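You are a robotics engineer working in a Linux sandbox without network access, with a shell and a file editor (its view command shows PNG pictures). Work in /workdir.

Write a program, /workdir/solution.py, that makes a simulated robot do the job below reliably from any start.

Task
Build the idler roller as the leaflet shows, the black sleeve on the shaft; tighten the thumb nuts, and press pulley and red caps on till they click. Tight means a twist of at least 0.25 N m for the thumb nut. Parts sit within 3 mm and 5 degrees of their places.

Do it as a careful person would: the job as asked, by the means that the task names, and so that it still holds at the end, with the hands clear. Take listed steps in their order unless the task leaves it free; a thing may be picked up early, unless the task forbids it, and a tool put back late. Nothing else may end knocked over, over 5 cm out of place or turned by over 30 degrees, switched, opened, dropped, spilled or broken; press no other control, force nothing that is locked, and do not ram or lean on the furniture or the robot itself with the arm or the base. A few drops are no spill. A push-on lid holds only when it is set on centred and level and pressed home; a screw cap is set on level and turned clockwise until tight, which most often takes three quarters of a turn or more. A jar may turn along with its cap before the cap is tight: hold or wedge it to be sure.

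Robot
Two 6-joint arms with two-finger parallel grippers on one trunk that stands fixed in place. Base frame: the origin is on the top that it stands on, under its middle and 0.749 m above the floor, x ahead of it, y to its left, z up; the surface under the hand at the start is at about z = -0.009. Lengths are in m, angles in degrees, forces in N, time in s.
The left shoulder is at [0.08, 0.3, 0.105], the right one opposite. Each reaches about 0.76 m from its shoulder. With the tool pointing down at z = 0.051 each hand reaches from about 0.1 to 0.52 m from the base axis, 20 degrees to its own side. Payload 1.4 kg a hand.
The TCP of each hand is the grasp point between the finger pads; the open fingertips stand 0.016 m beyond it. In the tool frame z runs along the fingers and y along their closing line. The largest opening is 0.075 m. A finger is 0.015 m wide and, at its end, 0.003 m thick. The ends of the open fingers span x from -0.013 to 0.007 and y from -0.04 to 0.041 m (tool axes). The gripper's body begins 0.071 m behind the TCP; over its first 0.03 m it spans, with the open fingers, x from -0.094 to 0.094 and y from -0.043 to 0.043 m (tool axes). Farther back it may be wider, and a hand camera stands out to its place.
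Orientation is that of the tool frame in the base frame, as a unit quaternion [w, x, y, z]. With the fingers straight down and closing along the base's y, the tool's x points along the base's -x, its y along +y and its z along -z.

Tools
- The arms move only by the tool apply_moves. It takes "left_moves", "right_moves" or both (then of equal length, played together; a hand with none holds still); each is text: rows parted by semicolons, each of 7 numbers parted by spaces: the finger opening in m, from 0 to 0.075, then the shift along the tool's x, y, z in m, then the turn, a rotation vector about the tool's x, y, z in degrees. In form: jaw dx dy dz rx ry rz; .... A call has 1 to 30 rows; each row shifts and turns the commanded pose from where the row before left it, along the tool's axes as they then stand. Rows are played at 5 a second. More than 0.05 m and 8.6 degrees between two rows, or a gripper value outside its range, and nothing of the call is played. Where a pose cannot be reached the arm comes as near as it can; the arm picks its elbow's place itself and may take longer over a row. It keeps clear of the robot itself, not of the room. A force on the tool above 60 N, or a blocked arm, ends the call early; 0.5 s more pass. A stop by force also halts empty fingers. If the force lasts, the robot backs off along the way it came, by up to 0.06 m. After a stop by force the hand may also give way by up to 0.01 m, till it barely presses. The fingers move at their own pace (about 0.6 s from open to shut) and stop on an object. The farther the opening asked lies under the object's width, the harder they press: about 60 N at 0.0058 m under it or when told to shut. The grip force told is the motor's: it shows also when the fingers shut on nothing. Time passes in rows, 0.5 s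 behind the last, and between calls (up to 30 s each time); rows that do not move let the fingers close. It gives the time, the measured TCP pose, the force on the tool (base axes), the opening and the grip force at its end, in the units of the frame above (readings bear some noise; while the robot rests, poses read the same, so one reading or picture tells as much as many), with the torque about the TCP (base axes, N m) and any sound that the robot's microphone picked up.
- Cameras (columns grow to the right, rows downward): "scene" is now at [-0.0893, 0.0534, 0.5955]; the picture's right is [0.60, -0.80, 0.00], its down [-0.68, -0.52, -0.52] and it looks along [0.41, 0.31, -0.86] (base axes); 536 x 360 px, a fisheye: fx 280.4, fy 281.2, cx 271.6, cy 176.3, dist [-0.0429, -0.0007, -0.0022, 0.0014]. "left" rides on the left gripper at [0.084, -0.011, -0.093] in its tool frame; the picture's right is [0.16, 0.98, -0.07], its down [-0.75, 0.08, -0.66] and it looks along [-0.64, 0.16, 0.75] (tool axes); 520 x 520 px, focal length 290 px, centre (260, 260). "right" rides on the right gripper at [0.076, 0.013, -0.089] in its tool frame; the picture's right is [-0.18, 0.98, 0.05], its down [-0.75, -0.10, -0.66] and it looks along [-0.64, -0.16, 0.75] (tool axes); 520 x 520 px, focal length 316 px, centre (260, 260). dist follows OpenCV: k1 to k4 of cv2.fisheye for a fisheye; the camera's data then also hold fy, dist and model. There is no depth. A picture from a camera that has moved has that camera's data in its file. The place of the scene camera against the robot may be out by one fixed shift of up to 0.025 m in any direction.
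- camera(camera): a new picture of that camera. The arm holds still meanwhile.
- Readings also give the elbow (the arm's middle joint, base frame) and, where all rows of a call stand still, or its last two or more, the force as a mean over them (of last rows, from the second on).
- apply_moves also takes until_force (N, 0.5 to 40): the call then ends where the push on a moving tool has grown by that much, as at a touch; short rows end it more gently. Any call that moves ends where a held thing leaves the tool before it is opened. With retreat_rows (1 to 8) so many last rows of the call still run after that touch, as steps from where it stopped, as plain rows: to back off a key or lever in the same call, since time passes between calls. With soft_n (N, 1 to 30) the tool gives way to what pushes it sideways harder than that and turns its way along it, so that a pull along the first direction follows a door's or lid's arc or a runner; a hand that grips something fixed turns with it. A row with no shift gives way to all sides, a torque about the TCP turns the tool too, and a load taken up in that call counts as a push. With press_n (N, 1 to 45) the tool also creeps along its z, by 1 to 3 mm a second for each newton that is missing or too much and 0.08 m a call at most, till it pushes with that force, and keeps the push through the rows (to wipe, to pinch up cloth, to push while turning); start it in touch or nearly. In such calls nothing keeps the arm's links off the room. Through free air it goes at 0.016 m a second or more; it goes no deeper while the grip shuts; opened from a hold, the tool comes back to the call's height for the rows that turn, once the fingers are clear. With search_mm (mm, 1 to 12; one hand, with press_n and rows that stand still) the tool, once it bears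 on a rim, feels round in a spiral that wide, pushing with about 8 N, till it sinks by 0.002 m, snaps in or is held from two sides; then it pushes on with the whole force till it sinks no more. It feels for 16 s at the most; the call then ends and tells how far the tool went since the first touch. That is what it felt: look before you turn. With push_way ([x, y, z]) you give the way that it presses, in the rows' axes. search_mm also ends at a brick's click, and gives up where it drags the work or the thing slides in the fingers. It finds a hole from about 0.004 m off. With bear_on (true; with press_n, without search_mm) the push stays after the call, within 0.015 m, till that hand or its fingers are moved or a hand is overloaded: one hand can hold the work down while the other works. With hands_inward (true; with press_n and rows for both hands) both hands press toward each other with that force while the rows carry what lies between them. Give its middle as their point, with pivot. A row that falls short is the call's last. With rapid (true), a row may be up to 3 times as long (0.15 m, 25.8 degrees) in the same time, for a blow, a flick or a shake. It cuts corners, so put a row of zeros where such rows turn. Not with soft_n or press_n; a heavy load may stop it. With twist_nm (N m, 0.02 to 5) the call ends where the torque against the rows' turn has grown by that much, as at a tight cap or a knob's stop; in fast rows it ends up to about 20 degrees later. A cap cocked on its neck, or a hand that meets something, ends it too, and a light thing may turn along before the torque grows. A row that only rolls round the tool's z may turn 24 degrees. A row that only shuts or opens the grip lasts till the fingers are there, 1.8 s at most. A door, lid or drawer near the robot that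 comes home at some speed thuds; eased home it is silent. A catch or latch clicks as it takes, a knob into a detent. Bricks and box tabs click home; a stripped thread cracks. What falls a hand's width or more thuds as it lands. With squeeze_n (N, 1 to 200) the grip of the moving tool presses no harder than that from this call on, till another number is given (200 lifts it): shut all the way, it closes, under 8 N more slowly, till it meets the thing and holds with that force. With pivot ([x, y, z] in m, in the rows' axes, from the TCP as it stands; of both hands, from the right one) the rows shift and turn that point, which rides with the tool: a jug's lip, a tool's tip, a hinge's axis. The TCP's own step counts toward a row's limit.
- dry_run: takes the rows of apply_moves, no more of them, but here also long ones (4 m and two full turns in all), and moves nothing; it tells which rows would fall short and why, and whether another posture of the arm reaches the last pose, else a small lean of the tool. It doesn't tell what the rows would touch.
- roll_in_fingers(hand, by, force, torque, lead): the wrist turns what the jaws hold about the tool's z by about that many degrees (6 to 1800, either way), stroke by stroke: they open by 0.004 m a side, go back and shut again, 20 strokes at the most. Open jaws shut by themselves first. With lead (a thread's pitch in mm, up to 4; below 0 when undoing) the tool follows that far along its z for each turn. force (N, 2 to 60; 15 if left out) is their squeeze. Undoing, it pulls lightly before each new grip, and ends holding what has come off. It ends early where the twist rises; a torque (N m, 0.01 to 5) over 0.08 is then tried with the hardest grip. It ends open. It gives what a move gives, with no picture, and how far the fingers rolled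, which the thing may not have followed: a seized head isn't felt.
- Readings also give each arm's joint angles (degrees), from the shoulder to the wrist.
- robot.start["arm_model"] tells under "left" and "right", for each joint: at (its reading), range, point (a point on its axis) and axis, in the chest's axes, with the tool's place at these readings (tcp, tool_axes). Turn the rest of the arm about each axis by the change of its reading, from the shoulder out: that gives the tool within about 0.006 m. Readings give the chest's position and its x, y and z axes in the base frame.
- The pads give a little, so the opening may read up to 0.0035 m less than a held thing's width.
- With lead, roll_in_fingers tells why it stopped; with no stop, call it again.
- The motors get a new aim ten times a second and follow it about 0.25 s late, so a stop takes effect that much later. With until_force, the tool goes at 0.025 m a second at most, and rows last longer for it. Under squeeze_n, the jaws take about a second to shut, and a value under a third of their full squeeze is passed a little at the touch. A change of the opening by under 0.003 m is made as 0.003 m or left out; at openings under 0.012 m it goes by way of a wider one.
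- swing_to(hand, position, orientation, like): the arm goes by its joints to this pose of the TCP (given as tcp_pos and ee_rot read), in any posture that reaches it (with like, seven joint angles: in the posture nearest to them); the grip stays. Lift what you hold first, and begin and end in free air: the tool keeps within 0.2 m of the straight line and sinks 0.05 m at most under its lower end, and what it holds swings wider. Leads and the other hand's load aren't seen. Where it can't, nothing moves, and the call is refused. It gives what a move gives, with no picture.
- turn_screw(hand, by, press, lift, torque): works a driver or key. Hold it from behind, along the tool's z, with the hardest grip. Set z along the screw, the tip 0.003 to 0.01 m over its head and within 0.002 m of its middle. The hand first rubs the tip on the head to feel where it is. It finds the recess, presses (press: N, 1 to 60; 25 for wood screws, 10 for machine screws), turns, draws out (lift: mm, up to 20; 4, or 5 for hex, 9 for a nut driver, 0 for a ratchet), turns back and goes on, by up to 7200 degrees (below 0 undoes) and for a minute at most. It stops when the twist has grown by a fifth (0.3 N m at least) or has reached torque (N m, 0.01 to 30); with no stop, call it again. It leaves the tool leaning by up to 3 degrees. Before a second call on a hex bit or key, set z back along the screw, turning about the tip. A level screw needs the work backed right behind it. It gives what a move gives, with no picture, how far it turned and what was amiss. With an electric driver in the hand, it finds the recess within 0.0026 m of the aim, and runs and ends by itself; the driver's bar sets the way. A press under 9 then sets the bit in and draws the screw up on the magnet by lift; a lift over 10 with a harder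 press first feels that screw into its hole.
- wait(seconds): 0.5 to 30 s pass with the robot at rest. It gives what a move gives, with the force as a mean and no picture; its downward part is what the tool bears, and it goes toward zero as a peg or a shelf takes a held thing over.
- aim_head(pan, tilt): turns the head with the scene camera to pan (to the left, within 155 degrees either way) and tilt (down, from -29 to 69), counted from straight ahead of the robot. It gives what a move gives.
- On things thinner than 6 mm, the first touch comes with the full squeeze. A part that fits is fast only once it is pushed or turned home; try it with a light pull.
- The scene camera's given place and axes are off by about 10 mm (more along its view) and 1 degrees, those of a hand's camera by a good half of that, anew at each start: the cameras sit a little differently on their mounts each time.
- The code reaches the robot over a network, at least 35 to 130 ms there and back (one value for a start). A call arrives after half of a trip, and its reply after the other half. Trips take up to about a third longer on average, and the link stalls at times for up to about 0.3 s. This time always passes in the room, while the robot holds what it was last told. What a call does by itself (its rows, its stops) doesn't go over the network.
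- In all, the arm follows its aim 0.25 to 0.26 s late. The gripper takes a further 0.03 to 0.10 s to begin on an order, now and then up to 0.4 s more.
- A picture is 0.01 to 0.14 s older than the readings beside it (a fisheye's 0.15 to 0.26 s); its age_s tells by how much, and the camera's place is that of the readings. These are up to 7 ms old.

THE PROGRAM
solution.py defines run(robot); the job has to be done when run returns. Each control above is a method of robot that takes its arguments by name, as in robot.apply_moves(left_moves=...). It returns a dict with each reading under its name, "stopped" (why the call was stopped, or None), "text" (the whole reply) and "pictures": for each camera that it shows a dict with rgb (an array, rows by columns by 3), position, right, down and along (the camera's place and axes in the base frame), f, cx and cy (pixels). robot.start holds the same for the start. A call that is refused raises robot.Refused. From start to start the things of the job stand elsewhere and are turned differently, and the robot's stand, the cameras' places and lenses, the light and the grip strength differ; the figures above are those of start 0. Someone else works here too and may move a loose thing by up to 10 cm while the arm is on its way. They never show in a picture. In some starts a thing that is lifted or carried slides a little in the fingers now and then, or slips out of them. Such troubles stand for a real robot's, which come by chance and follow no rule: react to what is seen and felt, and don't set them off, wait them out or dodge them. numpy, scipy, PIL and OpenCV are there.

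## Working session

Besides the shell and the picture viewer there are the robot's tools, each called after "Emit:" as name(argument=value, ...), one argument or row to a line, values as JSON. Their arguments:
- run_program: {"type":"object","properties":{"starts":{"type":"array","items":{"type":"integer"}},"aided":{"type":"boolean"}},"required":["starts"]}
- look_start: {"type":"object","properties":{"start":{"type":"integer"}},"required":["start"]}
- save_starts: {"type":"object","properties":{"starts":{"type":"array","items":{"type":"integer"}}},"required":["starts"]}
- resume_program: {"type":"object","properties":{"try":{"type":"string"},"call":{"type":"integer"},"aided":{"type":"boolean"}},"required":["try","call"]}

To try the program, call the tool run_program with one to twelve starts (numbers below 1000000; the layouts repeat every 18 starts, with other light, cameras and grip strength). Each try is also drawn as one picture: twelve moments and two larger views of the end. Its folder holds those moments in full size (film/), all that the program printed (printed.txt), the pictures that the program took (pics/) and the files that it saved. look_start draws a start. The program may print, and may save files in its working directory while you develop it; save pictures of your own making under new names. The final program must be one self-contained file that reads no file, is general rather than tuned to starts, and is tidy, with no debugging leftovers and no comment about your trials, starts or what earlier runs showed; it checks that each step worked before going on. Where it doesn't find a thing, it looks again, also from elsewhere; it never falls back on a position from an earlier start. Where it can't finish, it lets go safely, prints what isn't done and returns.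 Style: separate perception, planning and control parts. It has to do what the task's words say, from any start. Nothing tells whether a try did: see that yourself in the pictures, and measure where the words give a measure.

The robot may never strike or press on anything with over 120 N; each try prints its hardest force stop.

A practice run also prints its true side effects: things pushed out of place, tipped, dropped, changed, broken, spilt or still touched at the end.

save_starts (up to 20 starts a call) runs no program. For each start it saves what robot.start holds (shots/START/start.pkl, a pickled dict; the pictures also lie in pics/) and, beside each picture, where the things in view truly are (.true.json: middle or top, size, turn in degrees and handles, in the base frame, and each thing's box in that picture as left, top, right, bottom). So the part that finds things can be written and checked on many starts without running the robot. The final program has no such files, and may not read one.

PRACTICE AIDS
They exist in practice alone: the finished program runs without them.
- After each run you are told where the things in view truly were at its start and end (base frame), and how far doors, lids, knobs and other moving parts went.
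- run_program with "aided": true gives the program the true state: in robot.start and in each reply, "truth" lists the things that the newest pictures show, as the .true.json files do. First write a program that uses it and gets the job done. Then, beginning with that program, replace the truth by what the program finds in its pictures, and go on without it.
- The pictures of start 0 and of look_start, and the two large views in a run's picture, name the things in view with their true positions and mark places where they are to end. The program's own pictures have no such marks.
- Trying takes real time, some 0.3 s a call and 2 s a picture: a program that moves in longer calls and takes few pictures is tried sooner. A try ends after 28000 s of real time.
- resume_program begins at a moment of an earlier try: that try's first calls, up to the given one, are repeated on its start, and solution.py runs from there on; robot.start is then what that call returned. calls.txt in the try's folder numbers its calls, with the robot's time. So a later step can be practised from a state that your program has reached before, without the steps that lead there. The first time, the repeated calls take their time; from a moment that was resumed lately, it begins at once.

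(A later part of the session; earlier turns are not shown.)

```bash
cd /workdir; mkdir -p v; cat > sheet.py <<'E'
import pickle,cv2,numpy as np
ims=[]
for s in range(18):
    d=pickle.load(open(f'shots/{s}/start.pkl','rb'))
    im=d['pictures']['scene']['rgb'][:,:,::-1].copy()
    cv2.putText(im,str(s),(10,30),0,1,(0,255,255),2)
    ims.append(im)
    print(s,d['head pan, tilt'],d['left_tcp_pos'],d['right_tcp_pos'])
for k in range(2):
    a=ims[k*9:k*9+9]
    cv2.imwrite(f'v/sheet{k}.png',np.vstack([np.hstack(a[i*3:i*3+3]) for i in range(3)]))
E
python3 sheet.py
python3 - <<'E'
import json
for s in range(18):
    t=json.load(open(f'/workdir/shots/{s}/pics/000_scene.true.json'))['things']
    print('---',s)
    for x in t: print('  ',x['name'],x['centre'],x['size'],x['yaw'],x['tilt'],x['foot_top_z'])
E
```

```text
0 [37.1, 58.9] [0.3973, 0.2925, 0.1132] [0.3979, -0.2944, 0.1214]
1 [29.1, 61.7] [0.3967, 0.2932, 0.1124] [0.3974, -0.2929, 0.1212]
2 [-0.8, 66.0] [0.3962, 0.2931, 0.1128] [0.1843, -0.5277, 0.1216]
3 [-11.1, 67.0] [0.3971, 0.293, 0.1124] [0.3976, -0.2942, 0.1211]
4 [20.2, 53.1] [0.3981, 0.2919, 0.1104] [0.3968, -0.2939, 0.125]
5 [12.8, 55.5] [0.3979, 0.2931, 0.1137] [0.3986, -0.2953, 0.1212]
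6 [4.7, 46.3] [0.3984, 0.2924, 0.1155] [0.3982, -0.2934, 0.1212]
7 [11.3, 58.9] [0.2067, 0.6237, 0.0984] [0.3979, -0.293, 0.1233]
8 [0.5, 68.8] [0.3971, 0.2931, 0.1122] [0.3971, -0.2933, 0.1207]
9 [5.0, 39.3] [0.3987, 0.2939, 0.1144] [0.3063, -0.2937, 0.1229]
10 [9.2, 60.1] [0.1872, 0.6315, 0.1065] [0.3971, -0.2935, 0.1207]
11 [-24.8, 36.2] [0.398, 0.2931, 0.1126] [0.1687, -0.5338, 0.122]
12 [-24.6, 67.4] [0.3966, 0.2937, 0.1126] [0.398, -0.2935, 0.121]
13 [20.6, 68.2] [0.3969, 0.2932, 0.1131] [0.3987, -0.2935, 0.1213]
14 [-22.8, 63.5] [0.3975, 0.2931, 0.1136] [0.1674, -0.5354, 0.122]
15 [18.2, 66.2] [0.3981, 0.2928, 0.1131] [0.3971, -0.2943, 0.1213]
16 [10.0, 42.8] [0.3976, 0.2937, 0.128] [0.3117, -0.2935, 0.1341]
17 [3.0, 45.6] [0.1868, 0.6302, 0.1078] [0.3869, -0.2207, 0.1213]
--- 0
   bearing bed [0.358, 0.183, 0.019] [0.188, 0.09, 0.056] -113.0 0 [-0.009, 0.047]
   bearing shell [0.354, 0.536, 0.001] [0.029, 0.028, 0.014] 80.0 15 [-0.009, 0.012]
   bearing shell [0.345, 0.482, 0.001] [0.029, 0.028, 0.014] 80.0 15 [-0.009, 0.012]
   bearing shell [0.32, 0.425, 0.001] [0.029, 0.028, 0.014] -7.0 180 [-0.006, 0.008]
   bearing shell [0.344, 0.379, 0.001] [0.029, 0.028, 0.014] 172.0 180 [-0.006, 0.008]
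   idler shaft [0.486, 0.431, 0.009] [0.021, 0.021, 0.156] -10.0 90 [-0.002, 0.02]
   roller sleeve [0.429, 0.487, 0.013] [0.023, 0.023, 0.075] -10.0 90 [0.001, 0.025]
   bearing cap [0.365, -0.065, 0.006] [0.023, 0.073, 0.024] -115.0 0 [-0.006, 0.018]
   bearing cap [0.339, -0.131, 0.006] [0.023, 0.073, 0.024] -81.0 0 [-0.006, 0.018]
   belt pulley [0.41, 0.386, 0.013] [0.038, 0.038, 0.015] -10.0 90 [-0.007, 0.033]
   thumb nut [0.259, -0.026, 0.004] [0.024, 0.024, 0.019] -122.0 0 [-0.006, 0.013]
   thumb nut [0.241, -0.085, 0.004] [0.024, 0.024, 0.019] 10.0 0 [-0.006, 0.013]
   thumb nut [0.219, -0.14, 0.004] [0.024, 0.024, 0.019] -173.0 0 [-0.006, 0.013]
   thumb nut [0.184, -0.203, 0.004] [0.024, 0.024, 0.019] -82.0 0 [-0.006, 0.013]
   idler shaft tray [0.407, 0.443, 0.002] [0.226, 0.244, 0.023] -100.0 0 [-0.009, 0.014]
   idler cap tray [0.286, -0.131, -0.003] [0.226, 0.269, 0.013] -105.0 0 [-0.009, 0.004]
--- 1
   bearing bed [0.316, 0.326, 0.021] [0.201, 0.096, 0.06] 106.0 0 [-0.009, 0.051]
   bearing shell [0.116, 0.632, 0.002] [0.03, 0.03, 0.015] 108.0 15 [-0.009, 0.013]
   bearing shell [0.134, 0.576, 0.002] [0.03, 0.03, 0.015] 108.0 15 [-0.009, 0.013]
   bearing shell [0.134, 0.529, 0.002] [0.03, 0.03, 0.015] -150.0 180 [-0.005, 0.01]
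   bearing shell [0.181, 0.473, 0.002] [0.03, 0.03, 0.015] -113.0 180 [-0.005, 0.01]
   idler shaft [0.292, 0.597, 0.01] [0.022, 0.022, 0.167] 18.0 90 [-0.002, 0.022]
   roller sleeve [0.21, 0.623, 0.015] [0.024, 0.024, 0.08] 18.0 90 [0.002, 0.027]
   bearing cap [0.345, 0.04, 0.007] [0.024, 0.078, 0.025] -100.0 0 [-0.005, 0.02]
   bearing cap [0.377, -0.06, 0.007] [0.024, 0.078, 0.025] 120.0 0 [-0.005, 0.02]
   belt pulley [0.243, 0.517, 0.015] [0.04, 0.04, 0.016] 18.0 90 [-0.007, 0.037]
   thumb nut [0.261, 0.014, 0.005] [0.025, 0.025, 0.02] 112.0 0 [-0.005, 0.015]
   thumb nut [0.284, -0.032, 0.005] [0.025, 0.025, 0.02] -132.0 0 [-0.005, 0.015]
   thumb nut [0.292, -0.098, 0.005] [0.025, 0.025, 0.02] -164.0 0 [-0.005, 0.015]
   thumb nut [0.296, -0.142, 0.005] [0.025, 0.025, 0.02] -115.0 0 [-0.005, 0.015]
   idler roller leaflet [0.558, 0.267, 0.123] [0.42, 0.193, 0.265] -81.0 0 [-0.009, 0.256]
   idler cap tray [0.33, -0.065, -0.002] [0.258, 0.246, 0.014] -76.0 0 [-0.009, 0.005]
--- 2
   bearing bed [0.36, -0.157, 0.023] [0.185, 0.089, 0.056] -102.0 0 [-0.005, 0.051]
   bearing shell [0.218, 0.204, 0.006] [0.028, 0.028, 0.014] 109.0 15 [-0.005, 0.016]
   bearing shell [0.236, 0.153, 0.006] [0.028, 0.028, 0.014] 109.0 15 [-0.005, 0.016]
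   bearing shell [0.263, 0.09, 0.006] [0.028, 0.028, 0.014] -156.0 180 [-0.001, 0.013]
   bearing shell [0.288, 0.047, 0.006] [0.028, 0.028, 0.014] -51.0 180 [-0.001, 0.013]
   idler shaft [0.382, 0.177, 0.013] [0.02, 0.02, 0.154] 19.0 90 [0.002, 0.024]
   roller sleeve [0.305, 0.199, 0.018] [0.022, 0.022, 0.074] 19.0 90 [0.006, 0.029]
   bearing cap [0.472, -0.395, 0.011] [0.022, 0.072, 0.023] -72.0 0 [-0.001, 0.022]
   bearing cap [0.478, -0.44, 0.011] [0.022, 0.072, 0.023] -64.0 0 [-0.001, 0.022]
   belt pulley [0.338, 0.102, 0.017] [0.037, 0.037, 0.015] 19.0 90 [-0.003, 0.038]
   nipple cap [0.442, -0.561, 0.005] [0.013, 0.013, 0.012] -150.0 0 [-0.001, 0.011]
   thumb nut [0.345, -0.417, 0.008] [0.023, 0.023, 0.019] -102.0 0 [-0.001, 0.018]
   thumb nut [0.357, -0.479, 0.008] [0.023, 0.023, 0.019] -137.0 0 [-0.001, 0.018]
   nipple cap [0.51, -0.54, 0.005] [0.013, 0.013, 0.012] -162.0 0 [-0.001, 0.011]
   thumb nut [0.361, -0.514, 0.008] [0.023, 0.023, 0.019] 96.0 0 [-0.001, 0.018]
   thumb nut [0.385, -0.555, 0.008] [0.023, 0.023, 0.019] 85.0 0 [-0.001, 0.018]
--- 3
   bearing bed [0.276, 0.097, 0.026] [0.186, 0.089, 0.056] -83.0 0 [-0.001, 0.054]
   bearing shell [0.227, 0.342, 0.009] [0.028, 0.028, 0.014] -143.0 180 [0.002, 0.016]
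   bearing shell [0.236, 0.299, 0.009] [0.028, 0.028, 0.014] 33.0 180 [0.002, 0.016]
   idler shaft [0.374, 0.372, 0.016] [0.02, 0.02, 0.154] -3.0 90 [0.005, 0.027]
   roller sleeve [0.312, 0.421, 0.021] [0.022, 0.022, 0.074] 177.0 90 [0.008, 0.033]
   bearing cap [0.357, -0.149, 0.014] [0.022, 0.072, 0.023] -35.0 0 [0.003, 0.026]
   bearing cap [0.365, -0.218, 0.014] [0.022, 0.072, 0.023] 114.0 0 [0.003, 0.026]
   belt pulley [0.304, 0.319, 0.021] [0.037, 0.037, 0.015] -3.0 90 [0.001, 0.041]
   nipple cap [0.351, -0.29, 0.009] [0.013, 0.013, 0.012] -134.0 0 [0.003, 0.015]
   thumb nut [0.241, -0.15, 0.012] [0.023, 0.023, 0.019] -171.0 0 [0.003, 0.021]
   thumb nut [0.261, -0.209, 0.012] [0.023, 0.023, 0.019] -86.0 0 [0.003, 0.021]
   nipple cap [0.429, -0.268, 0.009] [0.013, 0.013, 0.012] 6.0 0 [0.003, 0.015]
   thumb nut [0.269, -0.272, 0.012] [0.023, 0.023, 0.019] -3.0 0 [0.003, 0.021]
   thumb nut [0.254, -0.35, 0.012] [0.023, 0.023, 0.019] -164.0 0 [0.003, 0.021]
   idler cap tray [0.324, -0.246, 0.006] [0.253, 0.274, 0.015] -81.0 0 [-0.001, 0.014]
   idler shaft tray [0.295, 0.375, 0.01] [0.223, 0.242, 0.023] -93.0 0 [-0.001, 0.021]
--- 4
   bearing bed [0.328, 0.081, 0.028] [0.205, 0.098, 0.061] -95.0 0 [-0.003, 0.058]
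   bearing shell [0.285, 0.381, 0.008] [0.031, 0.031, 0.015] 92.0 15 [-0.003, 0.02]
   bearing shell [0.282, 0.33, 0.009] [0.031, 0.031, 0.015] 114.0 180 [0.001, 0.016]
   bearing shell [0.271, 0.269, 0.009] [0.031, 0.031, 0.015] 67.0 180 [0.001, 0.016]
   idler shaft [0.448, 0.357, 0.016] [0.023, 0.023, 0.17] -178.0 90 [0.005, 0.028]
   roller sleeve [0.375, 0.405, 0.021] [0.025, 0.025, 0.082] -178.0 90 [0.009, 0.034]
   bearing cap [0.378, -0.202, 0.014] [0.025, 0.08, 0.026] 43.0 0 [0.001, 0.026]
   bearing cap [0.353, -0.271, 0.014] [0.025, 0.08, 0.026] -150.0 0 [0.001, 0.026]
   belt pulley [0.376, 0.292, 0.021] [0.041, 0.041, 0.016] 2.0 90 [-0.001, 0.043]
   nipple cap [0.327, -0.334, 0.007] [0.014, 0.014, 0.013] -38.0 0 [0.001, 0.014]
   thumb nut [0.268, -0.171, 0.011] [0.026, 0.026, 0.02] 73.0 0 [0.001, 0.021]
   thumb nut [0.274, -0.232, 0.011] [0.026, 0.026, 0.02] 124.0 0 [0.001, 0.021]
   nipple cap [0.41, -0.33, 0.007] [0.014, 0.014, 0.013] -151.0 0 [0.001, 0.014]
   thumb nut [0.267, -0.299, 0.011] [0.026, 0.026, 0.02] 73.0 0 [0.001, 0.021]
   thumb nut [0.256, -0.363, 0.011] [0.026, 0.026, 0.02] -113.0 0 [0.001, 0.021]
   idler shaft tray [0.36, 0.353, 0.009] [0.246, 0.266, 0.025] -88.0 0 [-0.003, 0.022]
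--- 5
   bearing bed [0.328, 0.126, 0.019] [0.19, 0.091, 0.057] -94.0 0 [-0.01, 0.048]
   bearing shell [0.21, 0.345, 0.001] [0.029, 0.029, 0.014] -104.0 180 [-0.006, 0.009]
   idler shaft [0.393, 0.395, 0.009] [0.021, 0.021, 0.158] -10.0 90 [-0.002, 0.02]
   roller sleeve [0.336, 0.453, 0.013] [0.023, 0.023, 0.076] -10.0 90 [0.001, 0.025]
   bearing cap [0.397, -0.064, 0.006] [0.023, 0.074, 0.024] -58.0 0 [-0.006, 0.018]
   bearing cap [0.452, -0.122, 0.006] [0.023, 0.074, 0.024] 174.0 0 [-0.006, 0.018]
   belt pulley [0.316, 0.35, 0.013] [0.038, 0.038, 0.015] -10.0 90 [-0.007, 0.034]
   nipple cap [0.422, -0.193, 0.0] [0.013, 0.013, 0.012] 83.0 0 [-0.006, 0.007]
   thumb nut [0.315, -0.108, 0.004] [0.024, 0.024, 0.019] -114.0 0 [-0.006, 0.013]
   thumb nut [0.341, -0.15, 0.004] [0.024, 0.024, 0.019] 14.0 0 [-0.006, 0.013]
   nipple cap [0.497, -0.197, 0.0] [0.013, 0.013, 0.012] -50.0 0 [-0.006, 0.007]
   thumb nut [0.345, -0.19, 0.004] [0.024, 0.024, 0.019] 7.0 0 [-0.006, 0.013]
   thumb nut [0.358, -0.23, 0.004] [0.024, 0.024, 0.019] 99.0 0 [-0.006, 0.013]
   idler shaft tray [0.314, 0.408, 0.002] [0.229, 0.248, 0.023] -100.0 0 [-0.01, 0.014]
   idler cap tray [0.394, -0.157, -0.003] [0.237, 0.267, 0.013] -67.0 0 [-0.01, 0.004]
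   idler roller leaflet [0.613, 0.203, 0.123] [0.42, 0.193, 0.265] -82.0 0 [-0.01, 0.256]
--- 6
   bearing bed [0.365, 0.018, 0.023] [0.188, 0.09, 0.056] -117.0 0 [-0.006, 0.051]
   bearing shell [0.406, 0.475, 0.005] [0.029, 0.028, 0.014] 69.0 15 [-0.005, 0.015]
   bearing shell [0.386, 0.424, 0.005] [0.029, 0.028, 0.014] 69.0 15 [-0.005, 0.015]
   bearing shell [0.379, 0.38, 0.005] [0.029, 0.028, 0.014] 170.0 180 [-0.002, 0.012]
   bearing shell [0.325, 0.339, 0.005] [0.029, 0.028, 0.014] -102.0 180 [-0.002, 0.012]
   idler shaft [0.514, 0.345, 0.012] [0.021, 0.021, 0.156] -21.0 90 [0.001, 0.023]
   roller sleeve [0.469, 0.412, 0.017] [0.023, 0.023, 0.075] -21.0 90 [0.005, 0.029]
   bearing cap [0.36, -0.187, 0.01] [0.023, 0.073, 0.024] -70.0 0 [-0.001, 0.022]
   bearing cap [0.352, -0.239, 0.01] [0.023, 0.073, 0.024] 124.0 0 [-0.001, 0.022]
   belt pulley [0.43, 0.317, 0.017] [0.038, 0.038, 0.015] -21.0 90 [-0.003, 0.037]
   thumb nut [0.256, -0.129, 0.008] [0.024, 0.024, 0.019] -76.0 0 [-0.001, 0.017]
   thumb nut [0.267, -0.167, 0.008] [0.024, 0.024, 0.019] -125.0 0 [-0.001, 0.017]
   nipple cap [0.373, -0.321, 0.005] [0.013, 0.013, 0.012] 9.0 0 [-0.001, 0.011]
   thumb nut [0.235, -0.239, 0.008] [0.024, 0.024, 0.019] -77.0 0 [-0.001, 0.017]
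   thumb nut [0.238, -0.287, 0.008] [0.024, 0.024, 0.019] 149.0 0 [-0.001, 0.017]
   idler shaft tray [0.439, 0.374, 0.006] [0.226, 0.245, 0.023] -111.0 0 [-0.006, 0.017]
--- 7
   bearing bed [0.337, 0.106, 0.023] [0.187, 0.09, 0.056] -99.0 0 [-0.006, 0.051]
   bearing shell [0.316, 0.57, 0.005] [0.028, 0.028, 0.014] 68.0 15 [-0.005, 0.015]
   bearing shell [0.295, 0.52, 0.005] [0.028, 0.028, 0.014] 68.0 15 [-0.005, 0.015]
   bearing shell [0.29, 0.455, 0.005] [0.028, 0.028, 0.014] 5.0 180 [-0.002, 0.012]
   bearing shell [0.242, 0.416, 0.005] [0.028, 0.028, 0.014] 23.0 180 [-0.002, 0.012]
   idler shaft [0.422, 0.44, 0.012] [0.021, 0.021, 0.155] -22.0 90 [0.001, 0.023]
   roller sleeve [0.379, 0.507, 0.017] [0.022, 0.022, 0.075] -22.0 90 [0.005, 0.029]
   bearing cap [0.375, -0.118, 0.01] [0.022, 0.073, 0.023] 102.0 0 [-0.002, 0.022]
   bearing cap [0.388, -0.197, 0.01] [0.022, 0.073, 0.023] 120.0 0 [-0.002, 0.022]
   belt pulley [0.339, 0.412, 0.017] [0.037, 0.037, 0.015] -22.0 90 [-0.003, 0.037]
   nipple cap [0.365, -0.267, 0.004] [0.013, 0.013, 0.012] 48.0 0 [-0.002, 0.01]
   thumb nut [0.294, -0.128, 0.008] [0.023, 0.023, 0.019] -135.0 0 [-0.002, 0.017]
   thumb nut [0.281, -0.207, 0.008] [0.023, 0.023, 0.019] 16.0 0 [-0.002, 0.017]
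   nipple cap [0.407, -0.252, 0.004] [0.013, 0.013, 0.012] -22.0 0 [-0.002, 0.01]
   thumb nut [0.29, -0.251, 0.008] [0.023, 0.023, 0.019] 37.0 0 [-0.002, 0.017]
   thumb nut [0.307, -0.308, 0.008] [0.023, 0.023, 0.019] 72.0 0 [-0.002, 0.017]
--- 8
   bearing bed [0.3, 0.084, 0.025] [0.195, 0.094, 0.059] -90.0 0 [-0.004, 0.055]
   bearing shell [0.231, 0.367, 0.007] [0.03, 0.029, 0.015] -153.0 180 [0.0, 0.015]
   bearing shell [0.259, 0.305, 0.007] [0.03, 0.029, 0.015] -6.0 180 [0.0, 0.015]
   idler shaft [0.393, 0.401, 0.015] [0.021, 0.021, 0.162] 5.0 90 [0.003, 0.026]
   roller sleeve [0.322, 0.443, 0.019] [0.023, 0.023, 0.078] -175.0 90 [0.006, 0.032]
   bearing cap [0.39, -0.19, 0.012] [0.023, 0.076, 0.024] 44.0 0 [0.0, 0.024]
   bearing cap [0.377, -0.274, 0.012] [0.023, 0.076, 0.024] -126.0 0 [0.0, 0.024]
   belt pulley [0.329, 0.336, 0.019] [0.039, 0.039, 0.016] 5.0 90 [-0.002, 0.04]
   nipple cap [0.352, -0.316, 0.006] [0.014, 0.014, 0.013] -104.0 0 [0.0, 0.013]
   thumb nut [0.328, -0.148, 0.01] [0.024, 0.024, 0.02] 164.0 0 [0.0, 0.019]
   thumb nut [0.296, -0.209, 0.01] [0.024, 0.024, 0.02] 166.0 0 [0.0, 0.019]
   nipple cap [0.378, -0.336, 0.006] [0.014, 0.014, 0.013] 92.0 0 [0.0, 0.013]
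   thumb nut [0.281, -0.265, 0.01] [0.024, 0.024, 0.02] -167.0 0 [0.0, 0.019]
   thumb nut [0.264, -0.339, 0.01] [0.024, 0.024, 0.02] -18.0 0 [0.0, 0.019]
   idler cap tray [0.338, -0.268, 0.003] [0.26, 0.264, 0.014] -106.0 0 [-0.004, 0.01]
   idler shaft tray [0.311, 0.393, 0.008] [0.234, 0.254, 0.024] -85.0 0 [-0.004, 0.02]
--- 9
   bearing bed [0.38, 0.138, 0.02] [0.187, 0.09, 0.056] -119.0 0 [-0.008, 0.048]
   bearing shell [0.554, 0.485, 0.003] [0.028, 0.028, 0.014] 57.0 15 [-0.008, 0.013]
   bearing shell [0.524, 0.439, 0.003] [0.028, 0.028, 0.014] 57.0 15 [-0.008, 0.013]
   bearing shell [0.499, 0.378, 0.003] [0.028, 0.028, 0.014] 27.0 180 [-0.004, 0.01]
   bearing shell [0.456, 0.349, 0.003] [0.028, 0.028, 0.014] 4.0 180 [-0.004, 0.01]
   idler shaft [0.632, 0.337, 0.01] [0.021, 0.021, 0.155] -34.0 90 [-0.001, 0.021]
   roller sleeve [0.603, 0.411, 0.015] [0.022, 0.022, 0.075] -34.0 90 [0.003, 0.026]
   bearing cap [0.333, -0.046, 0.008] [0.022, 0.073, 0.023] -139.0 0 [-0.003, 0.02]
   bearing cap [0.291, -0.095, 0.008] [0.022, 0.073, 0.023] -161.0 0 [-0.003, 0.02]
   belt pulley [0.545, 0.326, 0.015] [0.037, 0.037, 0.015] -33.0 90 [-0.006, 0.035]
   thumb nut [0.232, 0.009, 0.006] [0.023, 0.023, 0.019] 5.0 0 [-0.003, 0.015]
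   thumb nut [0.181, -0.025, 0.006] [0.023, 0.023, 0.019] -8.0 0 [-0.003, 0.015]
   thumb nut [0.149, -0.062, 0.006] [0.023, 0.023, 0.019] -13.0 0 [-0.003, 0.015]
   thumb nut [0.147, -0.099, 0.006] [0.023, 0.023, 0.019] -24.0 0 [-0.003, 0.015]
   idler shaft tray [0.565, 0.379, 0.004] [0.224, 0.243, 0.023] -123.0 0 [-0.008, 0.015]
   idler cap tray [0.232, -0.075, 0.0] [0.234, 0.255, 0.015] -128.0 0 [-0.008, 0.007]
--- 10
   bearing bed [0.302, 0.182, 0.021] [0.186, 0.089, 0.056] -90.0 0 [-0.007, 0.049]
   bearing shell [0.19, 0.532, 0.004] [0.028, 0.028, 0.014] 74.0 15 [-0.006, 0.014]
   bearing shell [0.215, 0.471, 0.004] [0.028, 0.028, 0.014] 88.0 15 [-0.006, 0.014]
   bearing shell [0.197, 0.428, 0.004] [0.028, 0.028, 0.014] 78.0 180 [-0.003, 0.011]
   bearing shell [0.189, 0.372, 0.004] [0.028, 0.028, 0.014] 138.0 180 [-0.003, 0.011]
   idler shaft [0.359, 0.439, 0.011] [0.02, 0.02, 0.154] -2.0 90 [0.0, 0.022]
   roller sleeve [0.297, 0.487, 0.016] [0.022, 0.022, 0.074] 178.0 90 [0.004, 0.027]
   bearing cap [0.402, -0.078, 0.009] [0.022, 0.072, 0.023] 146.0 0 [-0.003, 0.021]
   bearing cap [0.407, -0.136, 0.009] [0.022, 0.072, 0.023] -52.0 0 [-0.003, 0.021]
   belt pulley [0.291, 0.385, 0.016] [0.037, 0.037, 0.015] -2.0 90 [-0.004, 0.036]
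   nipple cap [0.402, -0.209, 0.003] [0.013, 0.013, 0.012] -179.0 0 [-0.003, 0.009]
   thumb nut [0.3, -0.1, 0.007] [0.023, 0.023, 0.019] 54.0 0 [-0.003, 0.016]
   thumb nut [0.311, -0.135, 0.007] [0.023, 0.023, 0.019] 135.0 0 [-0.003, 0.016]
   nipple cap [0.478, -0.196, 0.003] [0.013, 0.013, 0.012] -57.0 0 [-0.003, 0.009]
   thumb nut [0.329, -0.18, 0.007] [0.023, 0.023, 0.019] -26.0 0 [-0.003, 0.016]
   thumb nut [0.336, -0.23, 0.007] [0.023, 0.023, 0.019] -5.0 0 [-0.003, 0.016]
--- 11
   bearing bed [0.368, -0.191, 0.022] [0.192, 0.092, 0.057] 105.0 0 [-0.007, 0.05]
   bearing shell [0.245, 0.204, 0.004] [0.029, 0.029, 0.014] 93.0 15 [-0.007, 0.014]
   bearing shell [0.248, 0.148, 0.004] [0.029, 0.029, 0.014] 93.0 15 [-0.007, 0.014]
   bearing shell [0.23, 0.098, 0.004] [0.029, 0.029, 0.014] 165.0 180 [-0.003, 0.011]
   bearing shell [0.27, 0.039, 0.004] [0.029, 0.029, 0.014] -131.0 180 [-0.003, 0.011]
   idler shaft [0.4, 0.13, 0.011] [0.021, 0.021, 0.159] 3.0 90 [0.0, 0.022]
   roller sleeve [0.331, 0.173, 0.016] [0.023, 0.023, 0.077] 3.0 90 [0.004, 0.028]
   bearing cap [0.398, -0.428, 0.009] [0.023, 0.075, 0.024] -141.0 0 [-0.003, 0.021]
   bearing cap [0.357, -0.486, 0.009] [0.023, 0.075, 0.024] -72.0 0 [-0.003, 0.021]
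   belt pulley [0.336, 0.068, 0.016] [0.038, 0.038, 0.015] 3.0 90 [-0.005, 0.037]
   nipple cap [0.352, -0.543, 0.003] [0.013, 0.013, 0.012] 15.0 0 [-0.003, 0.009]
   thumb nut [0.292, -0.431, 0.006] [0.024, 0.024, 0.019] -119.0 0 [-0.003, 0.016]
   thumb nut [0.274, -0.467, 0.006] [0.024, 0.024, 0.019] 35.0 0 [-0.003, 0.016]
   nipple cap [0.39, -0.573, 0.003] [0.013, 0.013, 0.012] -32.0 0 [-0.003, 0.009]
   thumb nut [0.286, -0.508, 0.006] [0.024, 0.024, 0.019] 105.0 0 [-0.003, 0.016]
   thumb nut [0.288, -0.554, 0.006] [0.024, 0.024, 0.019] -41.0 0 [-0.003, 0.016]
--- 12
   bearing bed [0.243, -0.221, 0.025] [0.186, 0.09, 0.056] -107.0 0 [-0.003, 0.053]
   bearing shell [0.168, 0.14, 0.008] [0.028, 0.028, 0.014] 84.0 11 [-0.002, 0.017]
   bearing shell [0.195, 0.088, 0.007] [0.028, 0.028, 0.014] 94.0 15 [-0.003, 0.018]
   bearing shell [0.177, 0.04, 0.008] [0.028, 0.028, 0.014] 67.0 180 [0.001, 0.015]
   bearing shell [0.22, -0.016, 0.008] [0.028, 0.028, 0.014] -173.0 180 [0.001, 0.015]
   idler shaft [0.343, 0.072, 0.015] [0.021, 0.021, 0.155] 4.0 90 [0.004, 0.026]
   roller sleeve [0.274, 0.113, 0.019] [0.022, 0.022, 0.075] 4.0 90 [0.008, 0.031]
   bearing cap [0.274, -0.434, 0.012] [0.022, 0.073, 0.023] 80.0 0 [0.001, 0.024]
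   belt pulley [0.28, 0.011, 0.019] [0.037, 0.037, 0.015] 4.0 90 [-0.001, 0.039]
   thumb nut [0.178, -0.527, 0.01] [0.023, 0.023, 0.019] 162.0 0 [0.001, 0.019]
   thumb nut [0.147, -0.614, 0.01] [0.023, 0.023, 0.019] -49.0 0 [0.001, 0.019]
   idler roller leaflet [0.505, -0.395, 0.13] [0.42, 0.193, 0.265] -94.0 0 [-0.003, 0.262]
   idler shaft tray [0.264, 0.066, 0.008] [0.224, 0.242, 0.023] -86.0 0 [-0.003, 0.02]
   idler cap tray [0.23, -0.522, 0.003] [0.244, 0.241, 0.013] -99.0 0 [-0.003, 0.01]
--- 13
   bearing bed [0.306, 0.054, 0.023] [0.192, 0.092, 0.058] -99.0 0 [-0.006, 0.052]
   bearing shell [0.323, 0.412, 0.005] [0.029, 0.029, 0.014] 77.0 15 [-0.006, 0.015]
   bearing shell [0.31, 0.358, 0.005] [0.029, 0.029, 0.014] 77.0 15 [-0.006, 0.015]
   bearing shell [0.291, 0.314, 0.005] [0.029, 0.029, 0.014] 1.0 180 [-0.002, 0.012]
   bearing shell [0.301, 0.241, 0.005] [0.029, 0.029, 0.014] 45.0 180 [-0.002, 0.012]
   idler shaft [0.452, 0.298, 0.012] [0.021, 0.021, 0.159] -13.0 90 [0.001, 0.024]
   roller sleeve [0.397, 0.359, 0.017] [0.023, 0.023, 0.077] -13.0 90 [0.005, 0.029]
   bearing cap [0.329, -0.202, 0.01] [0.023, 0.075, 0.024] -83.0 0 [-0.002, 0.022]
   bearing cap [0.348, -0.27, 0.01] [0.023, 0.075, 0.024] 31.0 0 [-0.002, 0.022]
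   belt pulley [0.372, 0.256, 0.017] [0.038, 0.038, 0.015] -13.0 90 [-0.004, 0.038]
   nipple cap [0.324, -0.352, 0.004] [0.013, 0.013, 0.012] -51.0 0 [-0.002, 0.01]
   thumb nut [0.232, -0.19, 0.007] [0.024, 0.024, 0.019] -7.0 0 [-0.002, 0.017]
   thumb nut [0.23, -0.249, 0.007] [0.024, 0.024, 0.019] 32.0 0 [-0.002, 0.017]
   nipple cap [0.363, -0.329, 0.004] [0.013, 0.013, 0.012] 64.0 0 [-0.002, 0.01]
   thumb nut [0.223, -0.304, 0.007] [0.024, 0.024, 0.019] -37.0 0 [-0.002, 0.017]
   thumb nut [0.231, -0.37, 0.007] [0.024, 0.024, 0.019] 8.0 0 [-0.002, 0.017]
--- 14
   bearing bed [0.314, -0.187, 0.021] [0.203, 0.097, 0.061] -90.0 0 [-0.01, 0.051]
   bearing shell [0.222, 0.218, 0.002] [0.031, 0.03, 0.015] 93.0 15 [-0.009, 0.013]
   bearing shell [0.225, 0.16, 0.002] [0.031, 0.03, 0.015] 93.0 15 [-0.009, 0.013]
   bearing shell [0.248, 0.108, 0.002] [0.031, 0.03, 0.015] 99.0 180 [-0.006, 0.01]
   bearing shell [0.241, 0.052, 0.002] [0.031, 0.03, 0.015] 142.0 180 [-0.006, 0.01]
   idler shaft [0.386, 0.14, 0.01] [0.022, 0.022, 0.169] 3.0 90 [-0.002, 0.022]
   roller sleeve [0.313, 0.186, 0.015] [0.024, 0.024, 0.081] 3.0 90 [0.002, 0.027]
   bearing cap [0.387, -0.414, 0.007] [0.024, 0.079, 0.025] 90.0 0 [-0.006, 0.02]
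   bearing cap [0.39, -0.482, 0.007] [0.024, 0.079, 0.025] 83.0 0 [-0.006, 0.02]
   belt pulley [0.317, 0.074, 0.015] [0.041, 0.041, 0.016] 3.0 90 [-0.007, 0.037]
   nipple cap [0.381, -0.531, 0.001] [0.014, 0.014, 0.013] -118.0 0 [-0.006, 0.008]
   thumb nut [0.283, -0.383, 0.004] [0.025, 0.025, 0.02] -166.0 0 [-0.006, 0.015]
   thumb nut [0.297, -0.441, 0.004] [0.025, 0.025, 0.02] -39.0 0 [-0.006, 0.015]
   nipple cap [0.41, -0.518, 0.001] [0.014, 0.014, 0.013] -141.0 0 [-0.006, 0.008]
   thumb nut [0.288, -0.523, 0.004] [0.025, 0.025, 0.02] -145.0 0 [-0.006, 0.015]
   thumb nut [0.281, -0.581, 0.004] [0.025, 0.025, 0.02] -149.0 0 [-0.006, 0.015]
--- 15
   bearing bed [0.326, 0.137, 0.029] [0.205, 0.098, 0.061] -97.0 0 [-0.002, 0.06]
   bearing shell [0.274, 0.387, 0.01] [0.031, 0.031, 0.015] 148.0 180 [0.002, 0.017]
   bearing shell [0.277, 0.326, 0.01] [0.031, 0.031, 0.015] -175.0 180 [0.002, 0.017]
   idler shaft [0.426, 0.41, 0.018] [0.023, 0.023, 0.17] -7.0 90 [0.006, 0.03]
   roller sleeve [0.36, 0.468, 0.023] [0.025, 0.025, 0.082] -7.0 90 [0.01, 0.035]
   bearing cap [0.397, -0.13, 0.015] [0.025, 0.08, 0.026] 138.0 0 [0.002, 0.027]
   bearing cap [0.42, -0.187, 0.015] [0.025, 0.08, 0.026] 104.0 0 [0.002, 0.027]
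   belt pulley [0.346, 0.357, 0.023] [0.041, 0.041, 0.016] -7.0 90 [0.0, 0.045]
   nipple cap [0.403, -0.261, 0.008] [0.014, 0.014, 0.013] 45.0 0 [0.002, 0.015]
   thumb nut [0.299, -0.155, 0.012] [0.026, 0.026, 0.02] -22.0 0 [0.002, 0.022]
   thumb nut [0.336, -0.175, 0.012] [0.026, 0.026, 0.02] 160.0 0 [0.002, 0.022]
   nipple cap [0.459, -0.282, 0.008] [0.014, 0.014, 0.013] -23.0 0 [0.002, 0.015]
   thumb nut [0.36, -0.241, 0.012] [0.026, 0.026, 0.02] 167.0 0 [0.002, 0.022]
   thumb nut [0.348, -0.315, 0.012] [0.026, 0.026, 0.02] 90.0 0 [0.002, 0.022]
   idler cap tray [0.387, -0.212, 0.005] [0.246, 0.243, 0.013] -81.0 0 [-0.002, 0.011]
   idler shaft tray [0.34, 0.419, 0.011] [0.246, 0.266, 0.025] -97.0 0 [-0.002, 0.023]
--- 16
   bearing bed [0.384, 0.113, 0.026] [0.197, 0.095, 0.059] -148.0 0 [-0.004, 0.055]
   bearing shell [0.596, 0.433, 0.007] [0.03, 0.03, 0.015] 47.0 15 [-0.004, 0.018]
   bearing shell [0.556, 0.391, 0.007] [0.03, 0.03, 0.015] 47.0 15 [-0.004, 0.018]
   bearing shell [0.519, 0.324, 0.007] [0.03, 0.03, 0.015] 110.0 180 [0.0, 0.015]
   bearing shell [0.465, 0.307, 0.007] [0.03, 0.03, 0.015] -31.0 180 [0.0, 0.015]
   idler shaft [0.651, 0.265, 0.015] [0.022, 0.022, 0.164] -43.0 90 [0.003, 0.026]
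   roller sleeve [0.633, 0.347, 0.02] [0.024, 0.024, 0.079] -43.0 90 [0.007, 0.032]
   bearing cap [0.248, -0.085, 0.012] [0.024, 0.077, 0.025] 68.0 0 [0.0, 0.025]
   bearing cap [0.22, -0.14, 0.012] [0.024, 0.077, 0.025] -128.0 0 [0.0, 0.025]
   belt pulley [0.558, 0.269, 0.02] [0.039, 0.039, 0.016] -43.0 90 [-0.002, 0.041]
   thumb nut [0.193, -0.029, 0.01] [0.025, 0.025, 0.02] 19.0 0 [0.0, 0.02]
   thumb nut [0.169, -0.056, 0.01] [0.025, 0.025, 0.02] 64.0 0 [0.0, 0.02]
   thumb nut [0.124, -0.105, 0.01] [0.025, 0.025, 0.02] -65.0 0 [0.0, 0.02]
   thumb nut [0.079, -0.165, 0.01] [0.025, 0.025, 0.02] -35.0 0 [0.0, 0.02]
   idler shaft tray [0.589, 0.321, 0.008] [0.237, 0.256, 0.024] -133.0 0 [-0.004, 0.02]
   idler cap tray [0.185, -0.119, 0.003] [0.237, 0.243, 0.014] -129.0 0 [-0.004, 0.01]
--- 17
   bearing bed [0.347, 0.16, 0.028] [0.204, 0.098, 0.061] -108.0 0 [-0.003, 0.058]
   bearing shell [0.456, 0.59, 0.008] [0.031, 0.031, 0.015] 74.0 15 [-0.003, 0.02]
   bearing shell [0.439, 0.533, 0.008] [0.031, 0.031, 0.015] 74.0 15 [-0.003, 0.02]
   bearing shell [0.419, 0.473, 0.009] [0.031, 0.031, 0.015] 121.0 180 [0.001, 0.016]
   bearing shell [0.419, 0.422, 0.009] [0.031, 0.031, 0.015] -69.0 180 [0.001, 0.016]
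   idler shaft [0.585, 0.461, 0.016] [0.022, 0.022, 0.169] -16.0 90 [0.005, 0.028]
   roller sleeve [0.531, 0.529, 0.021] [0.024, 0.024, 0.082] 164.0 90 [0.008, 0.035]
   bearing cap [0.25, -0.069, 0.013] [0.024, 0.08, 0.025] -145.0 0 [0.001, 0.026]
   bearing cap [0.215, -0.108, 0.013] [0.024, 0.08, 0.025] 29.0 0 [0.001, 0.026]
   belt pulley [0.498, 0.421, 0.021] [0.041, 0.041, 0.016] -16.0 90 [-0.001, 0.043]
   thumb nut [0.166, 0.012, 0.011] [0.025, 0.025, 0.02] 56.0 0 [0.001, 0.021]
   thumb nut [0.15, -0.022, 0.011] [0.025, 0.025, 0.02] 139.0 0 [0.001, 0.021]
   thumb nut [0.102, -0.066, 0.011] [0.025, 0.025, 0.02] -151.0 0 [0.001, 0.021]
   thumb nut [0.092, -0.131, 0.011] [0.025, 0.025, 0.02] 176.0 0 [0.001, 0.021]
   idler cap tray [0.173, -0.086, 0.003] [0.224, 0.257, 0.013] -123.0 0 [-0.003, 0.01]
   idler roller leaflet [0.59, 0.042, 0.13] [0.42, 0.193, 0.265] -123.0 0 [-0.003, 0.262]
```

View /workdir/v/sheet0.png

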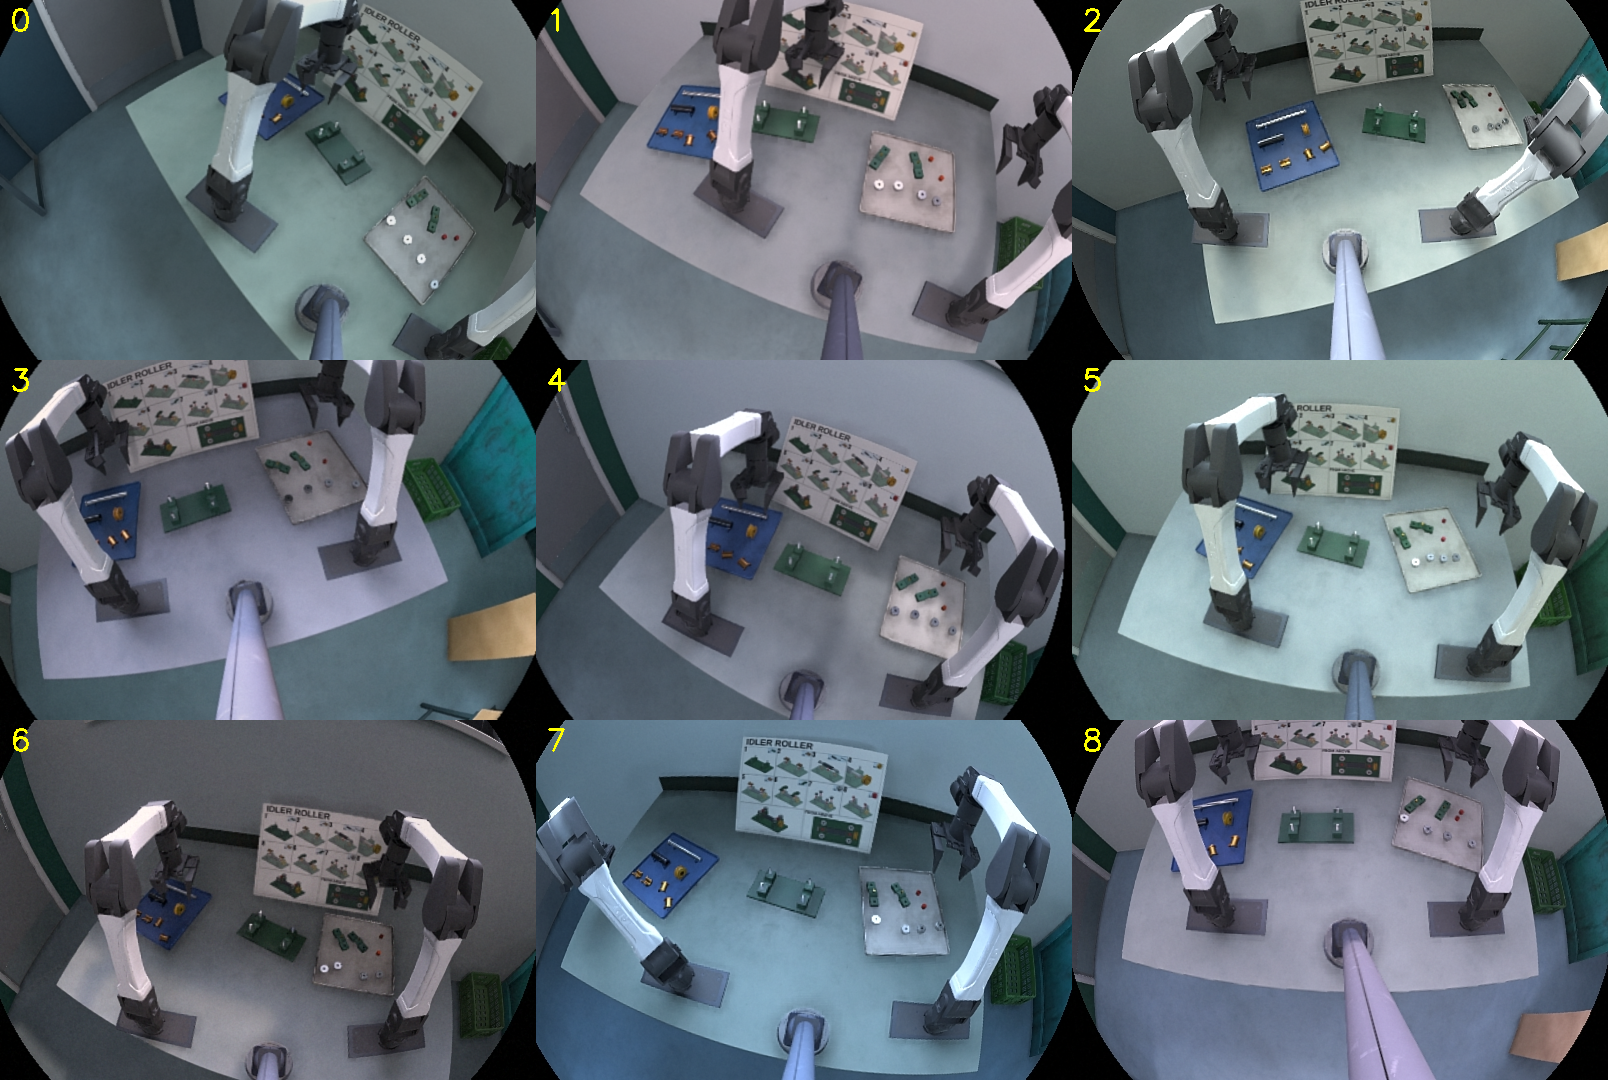

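View /workdir/v/sheet1.png

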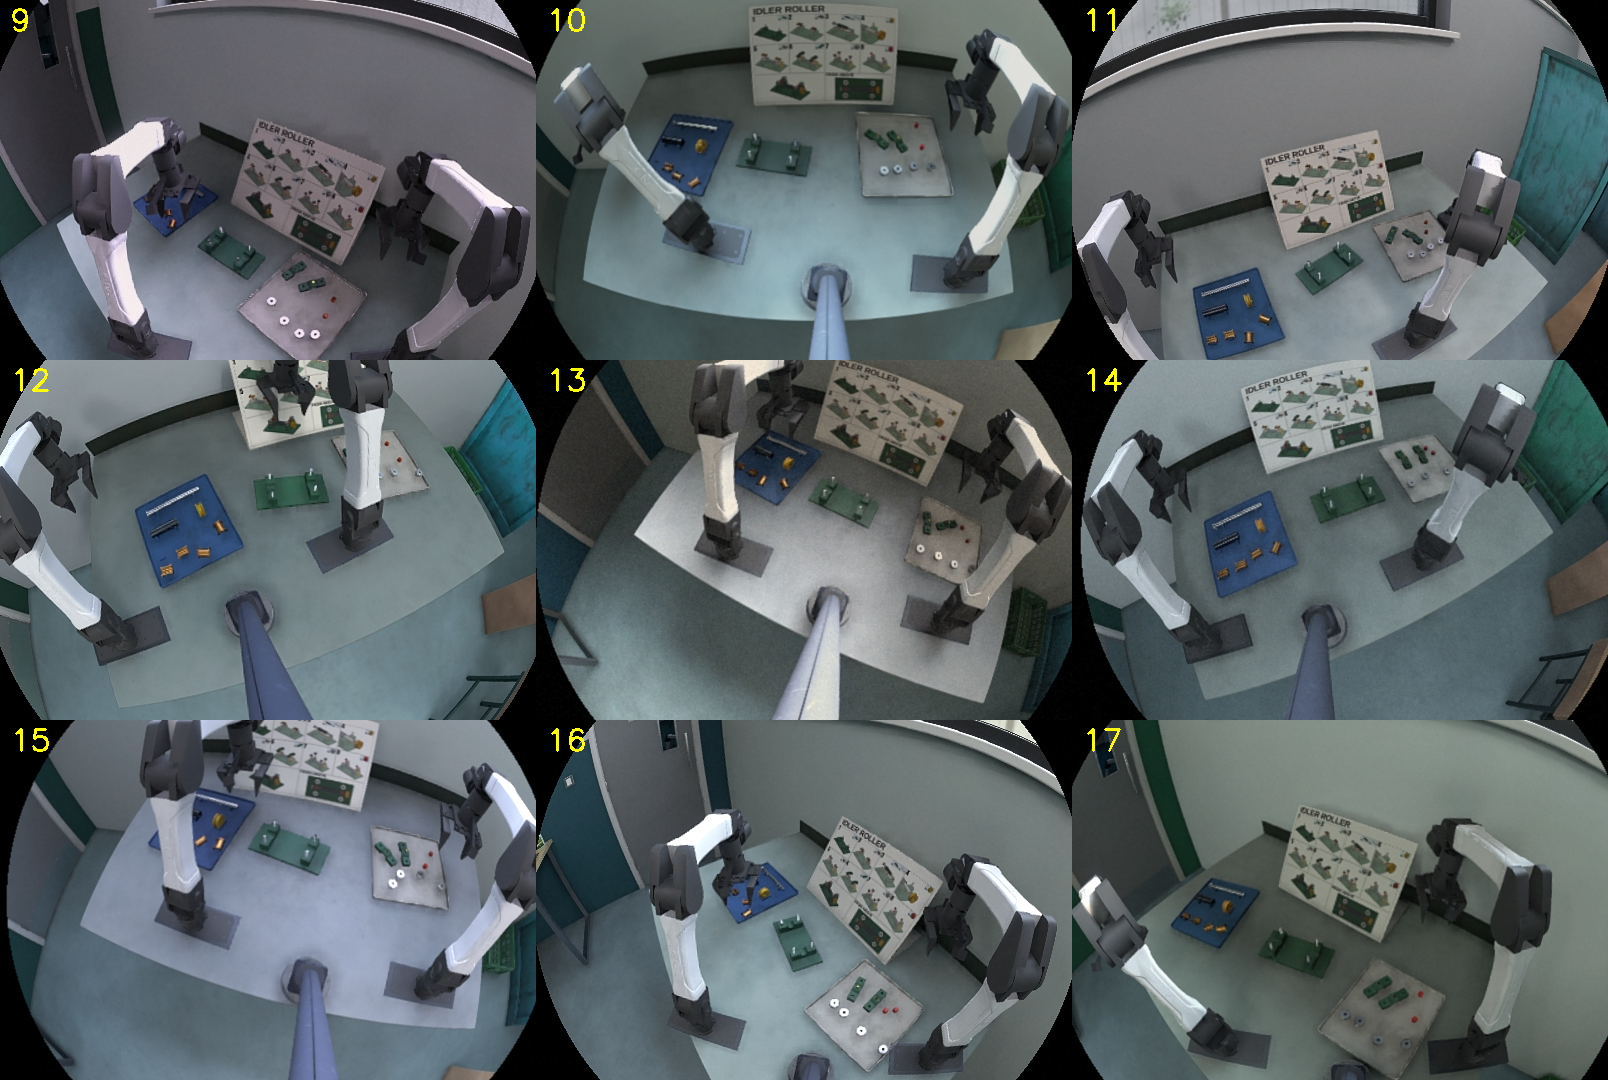

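```bash
cd /workdir; mkdir -p dev; cat > dev/base0.py <<'E'
import numpy as np, pickle, cv2, time
from scipy.spatial.transform import Rotation as Rot

def q2R(q): return Rot.from_quat([q[1],q[2],q[3],q[0]]).as_matrix()
def R2q(R):
    q=Rot.from_matrix(R).as_quat(); return [q[3],q[0],q[1],q[2]]
def rv(v): return Rot.from_rotvec(np.radians(v)).as_matrix()
DOWN=np.array([[-1,0,0],[0,1,0],[0,0,-1.]])
def down(yaw=0,pitch=0):
    return rv([0,0,yaw])@rv([0,-pitch,0])@DOWN
LOG=[]
def log(tag,r):
    LOG.append((tag,r)); return r
def dump():
    pickle.dump(LOG,open('log.pkl','wb'))
class Arm:
    def __init__(s,robot,side):
        s.r=robot; s.side=side; s.last=robot.start
        s.p=np.array(s.last[side+'_tcp_pos']); s.R=q2R(s.last[side+'_ee_rot']); s.jaw=0.075
    def meas(s): return np.array(s.last[s.side+'_tcp_pos']),q2R(s.last[s.side+'_ee_rot'])
    def rows(s,p,R,jaw=None,step=0.03,ang=7):
        jaw=s.jaw if jaw is None else jaw
        w=Rot.from_matrix(s.R.T@R).as_rotvec()
        n=max(1,int(np.ceil(max(np.linalg.norm(p-s.p)/step,np.degrees(np.linalg.norm(w))/ang))))
        out=[];d=(p-s.p)/n
        for i in range(n):
            dl=s.R.T@d
            out.append('%.4f %.5f %.5f %.5f %.3f %.3f %.3f'%(jaw,*dl,*np.degrees(w/n)))
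            s.p=s.p+d; s.R=s.R@Rot.from_rotvec(w/n).as_matrix()
        s.jaw=jaw
        return out
    def go(s,p=None,R=None,jaw=None,step=0.03,ang=7,**kw):
        p=s.p if p is None else np.array(p,float); R=s.R if R is None else R
        rows=s.rows(p,R,jaw,step,ang)
        for i in range(0,len(rows),30):
            s.last=log('move',s.r.apply_moves(**{s.side+'_moves':';'.join(rows[i:i+30])},**kw))
        pm,Rm=s.meas()
        print(s.side,'cmd',np.round(p,4),'err',np.round((pm-p)*1000,1),np.round(np.degrees(Rot.from_matrix(Rm@R.T).as_rotvec()),1),s.last['stopped'],s.last['clock'],s.last[s.side+'_force'],s.last[s.side+'_joint angles'])
        return s.last
    def pic(s,tag=''):
        return log('pic '+tag,s.r.camera(camera=s.side))
E
cat dev/base0.py > solution.py; cat >> solution.py <<'E'
def run(robot):
    log('start',robot.start)
    L=Arm(robot,'left'); Rr=Arm(robot,'right')
    try:
        r=L.go([0.33,0.25,0.17],down(-10,20))
        print(r['text']); print(r.keys(), r['pictures'].keys())
        r=L.pic()
        print(r['text']); print(r.keys())
        L.go([0.40,0.21,0.19],down(-3,25)); L.pic()
        L.go([0.47,0.31,0.22],down(-3,25)); L.pic()
        L.go([0.49,0.21,0.22],down(-3,25)); L.pic()
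        L.go([0.50,0.11,0.22],down(-3,25)); L.pic()
        L.go([0.47,0.11,0.14],down(-3,25)); L.pic()
        L.go([0.46,0.21,0.14],down(-3,25)); L.pic()
        L.go([0.44,0.31,0.14],down(-3,25)); L.pic()
        L.go([0.43,0.26,0.08],down(-3,15)); L.pic()
        L.go([0.44,0.11,0.09],down(-3,15)); L.pic()
        L.go([0.33,0.126,0.11],down(0,0)); L.pic()
        L.go([0.33,0.126,0.08],down(0,0)); L.pic()
        for i in range(3):
            L.go(); 
        L.go([0.33,0.17,0.08],down(-60,0)); L.pic()
        L.go([0.33,0.17,0.08],down(-90,0)); L.pic()
        L.go([0.33,0.40,0.10],down(0,0)); L.pic()
        L.go([0.316,0.35,0.06],down(0,0)); L.pic()
        L.go([0.316,0.35,0.06],down(70,0)); L.pic()
        L.go([0.316,0.35,0.06],down(-70,0)); L.pic()
        L.go([0.38,0.33,0.05],down(0,0)); L.pic()
        L.go([0.38,0.33,0.05],down(70,0)); L.pic()
        L.go([0.40,0.46,0.05],down(0,0)); L.pic()
        L.go([0.40,0.46,0.05],down(-60,0)); L.pic()
        L.go([0.336,0.453,0.05],down(-60,0)); L.pic()
        L.go([0.24,0.47,0.04],down(0,0)); L.pic()
        L.go([0.22,0.37,0.04],down(0,0)); L.pic()
    finally:
        dump()
E
```

```text
(no output)
```

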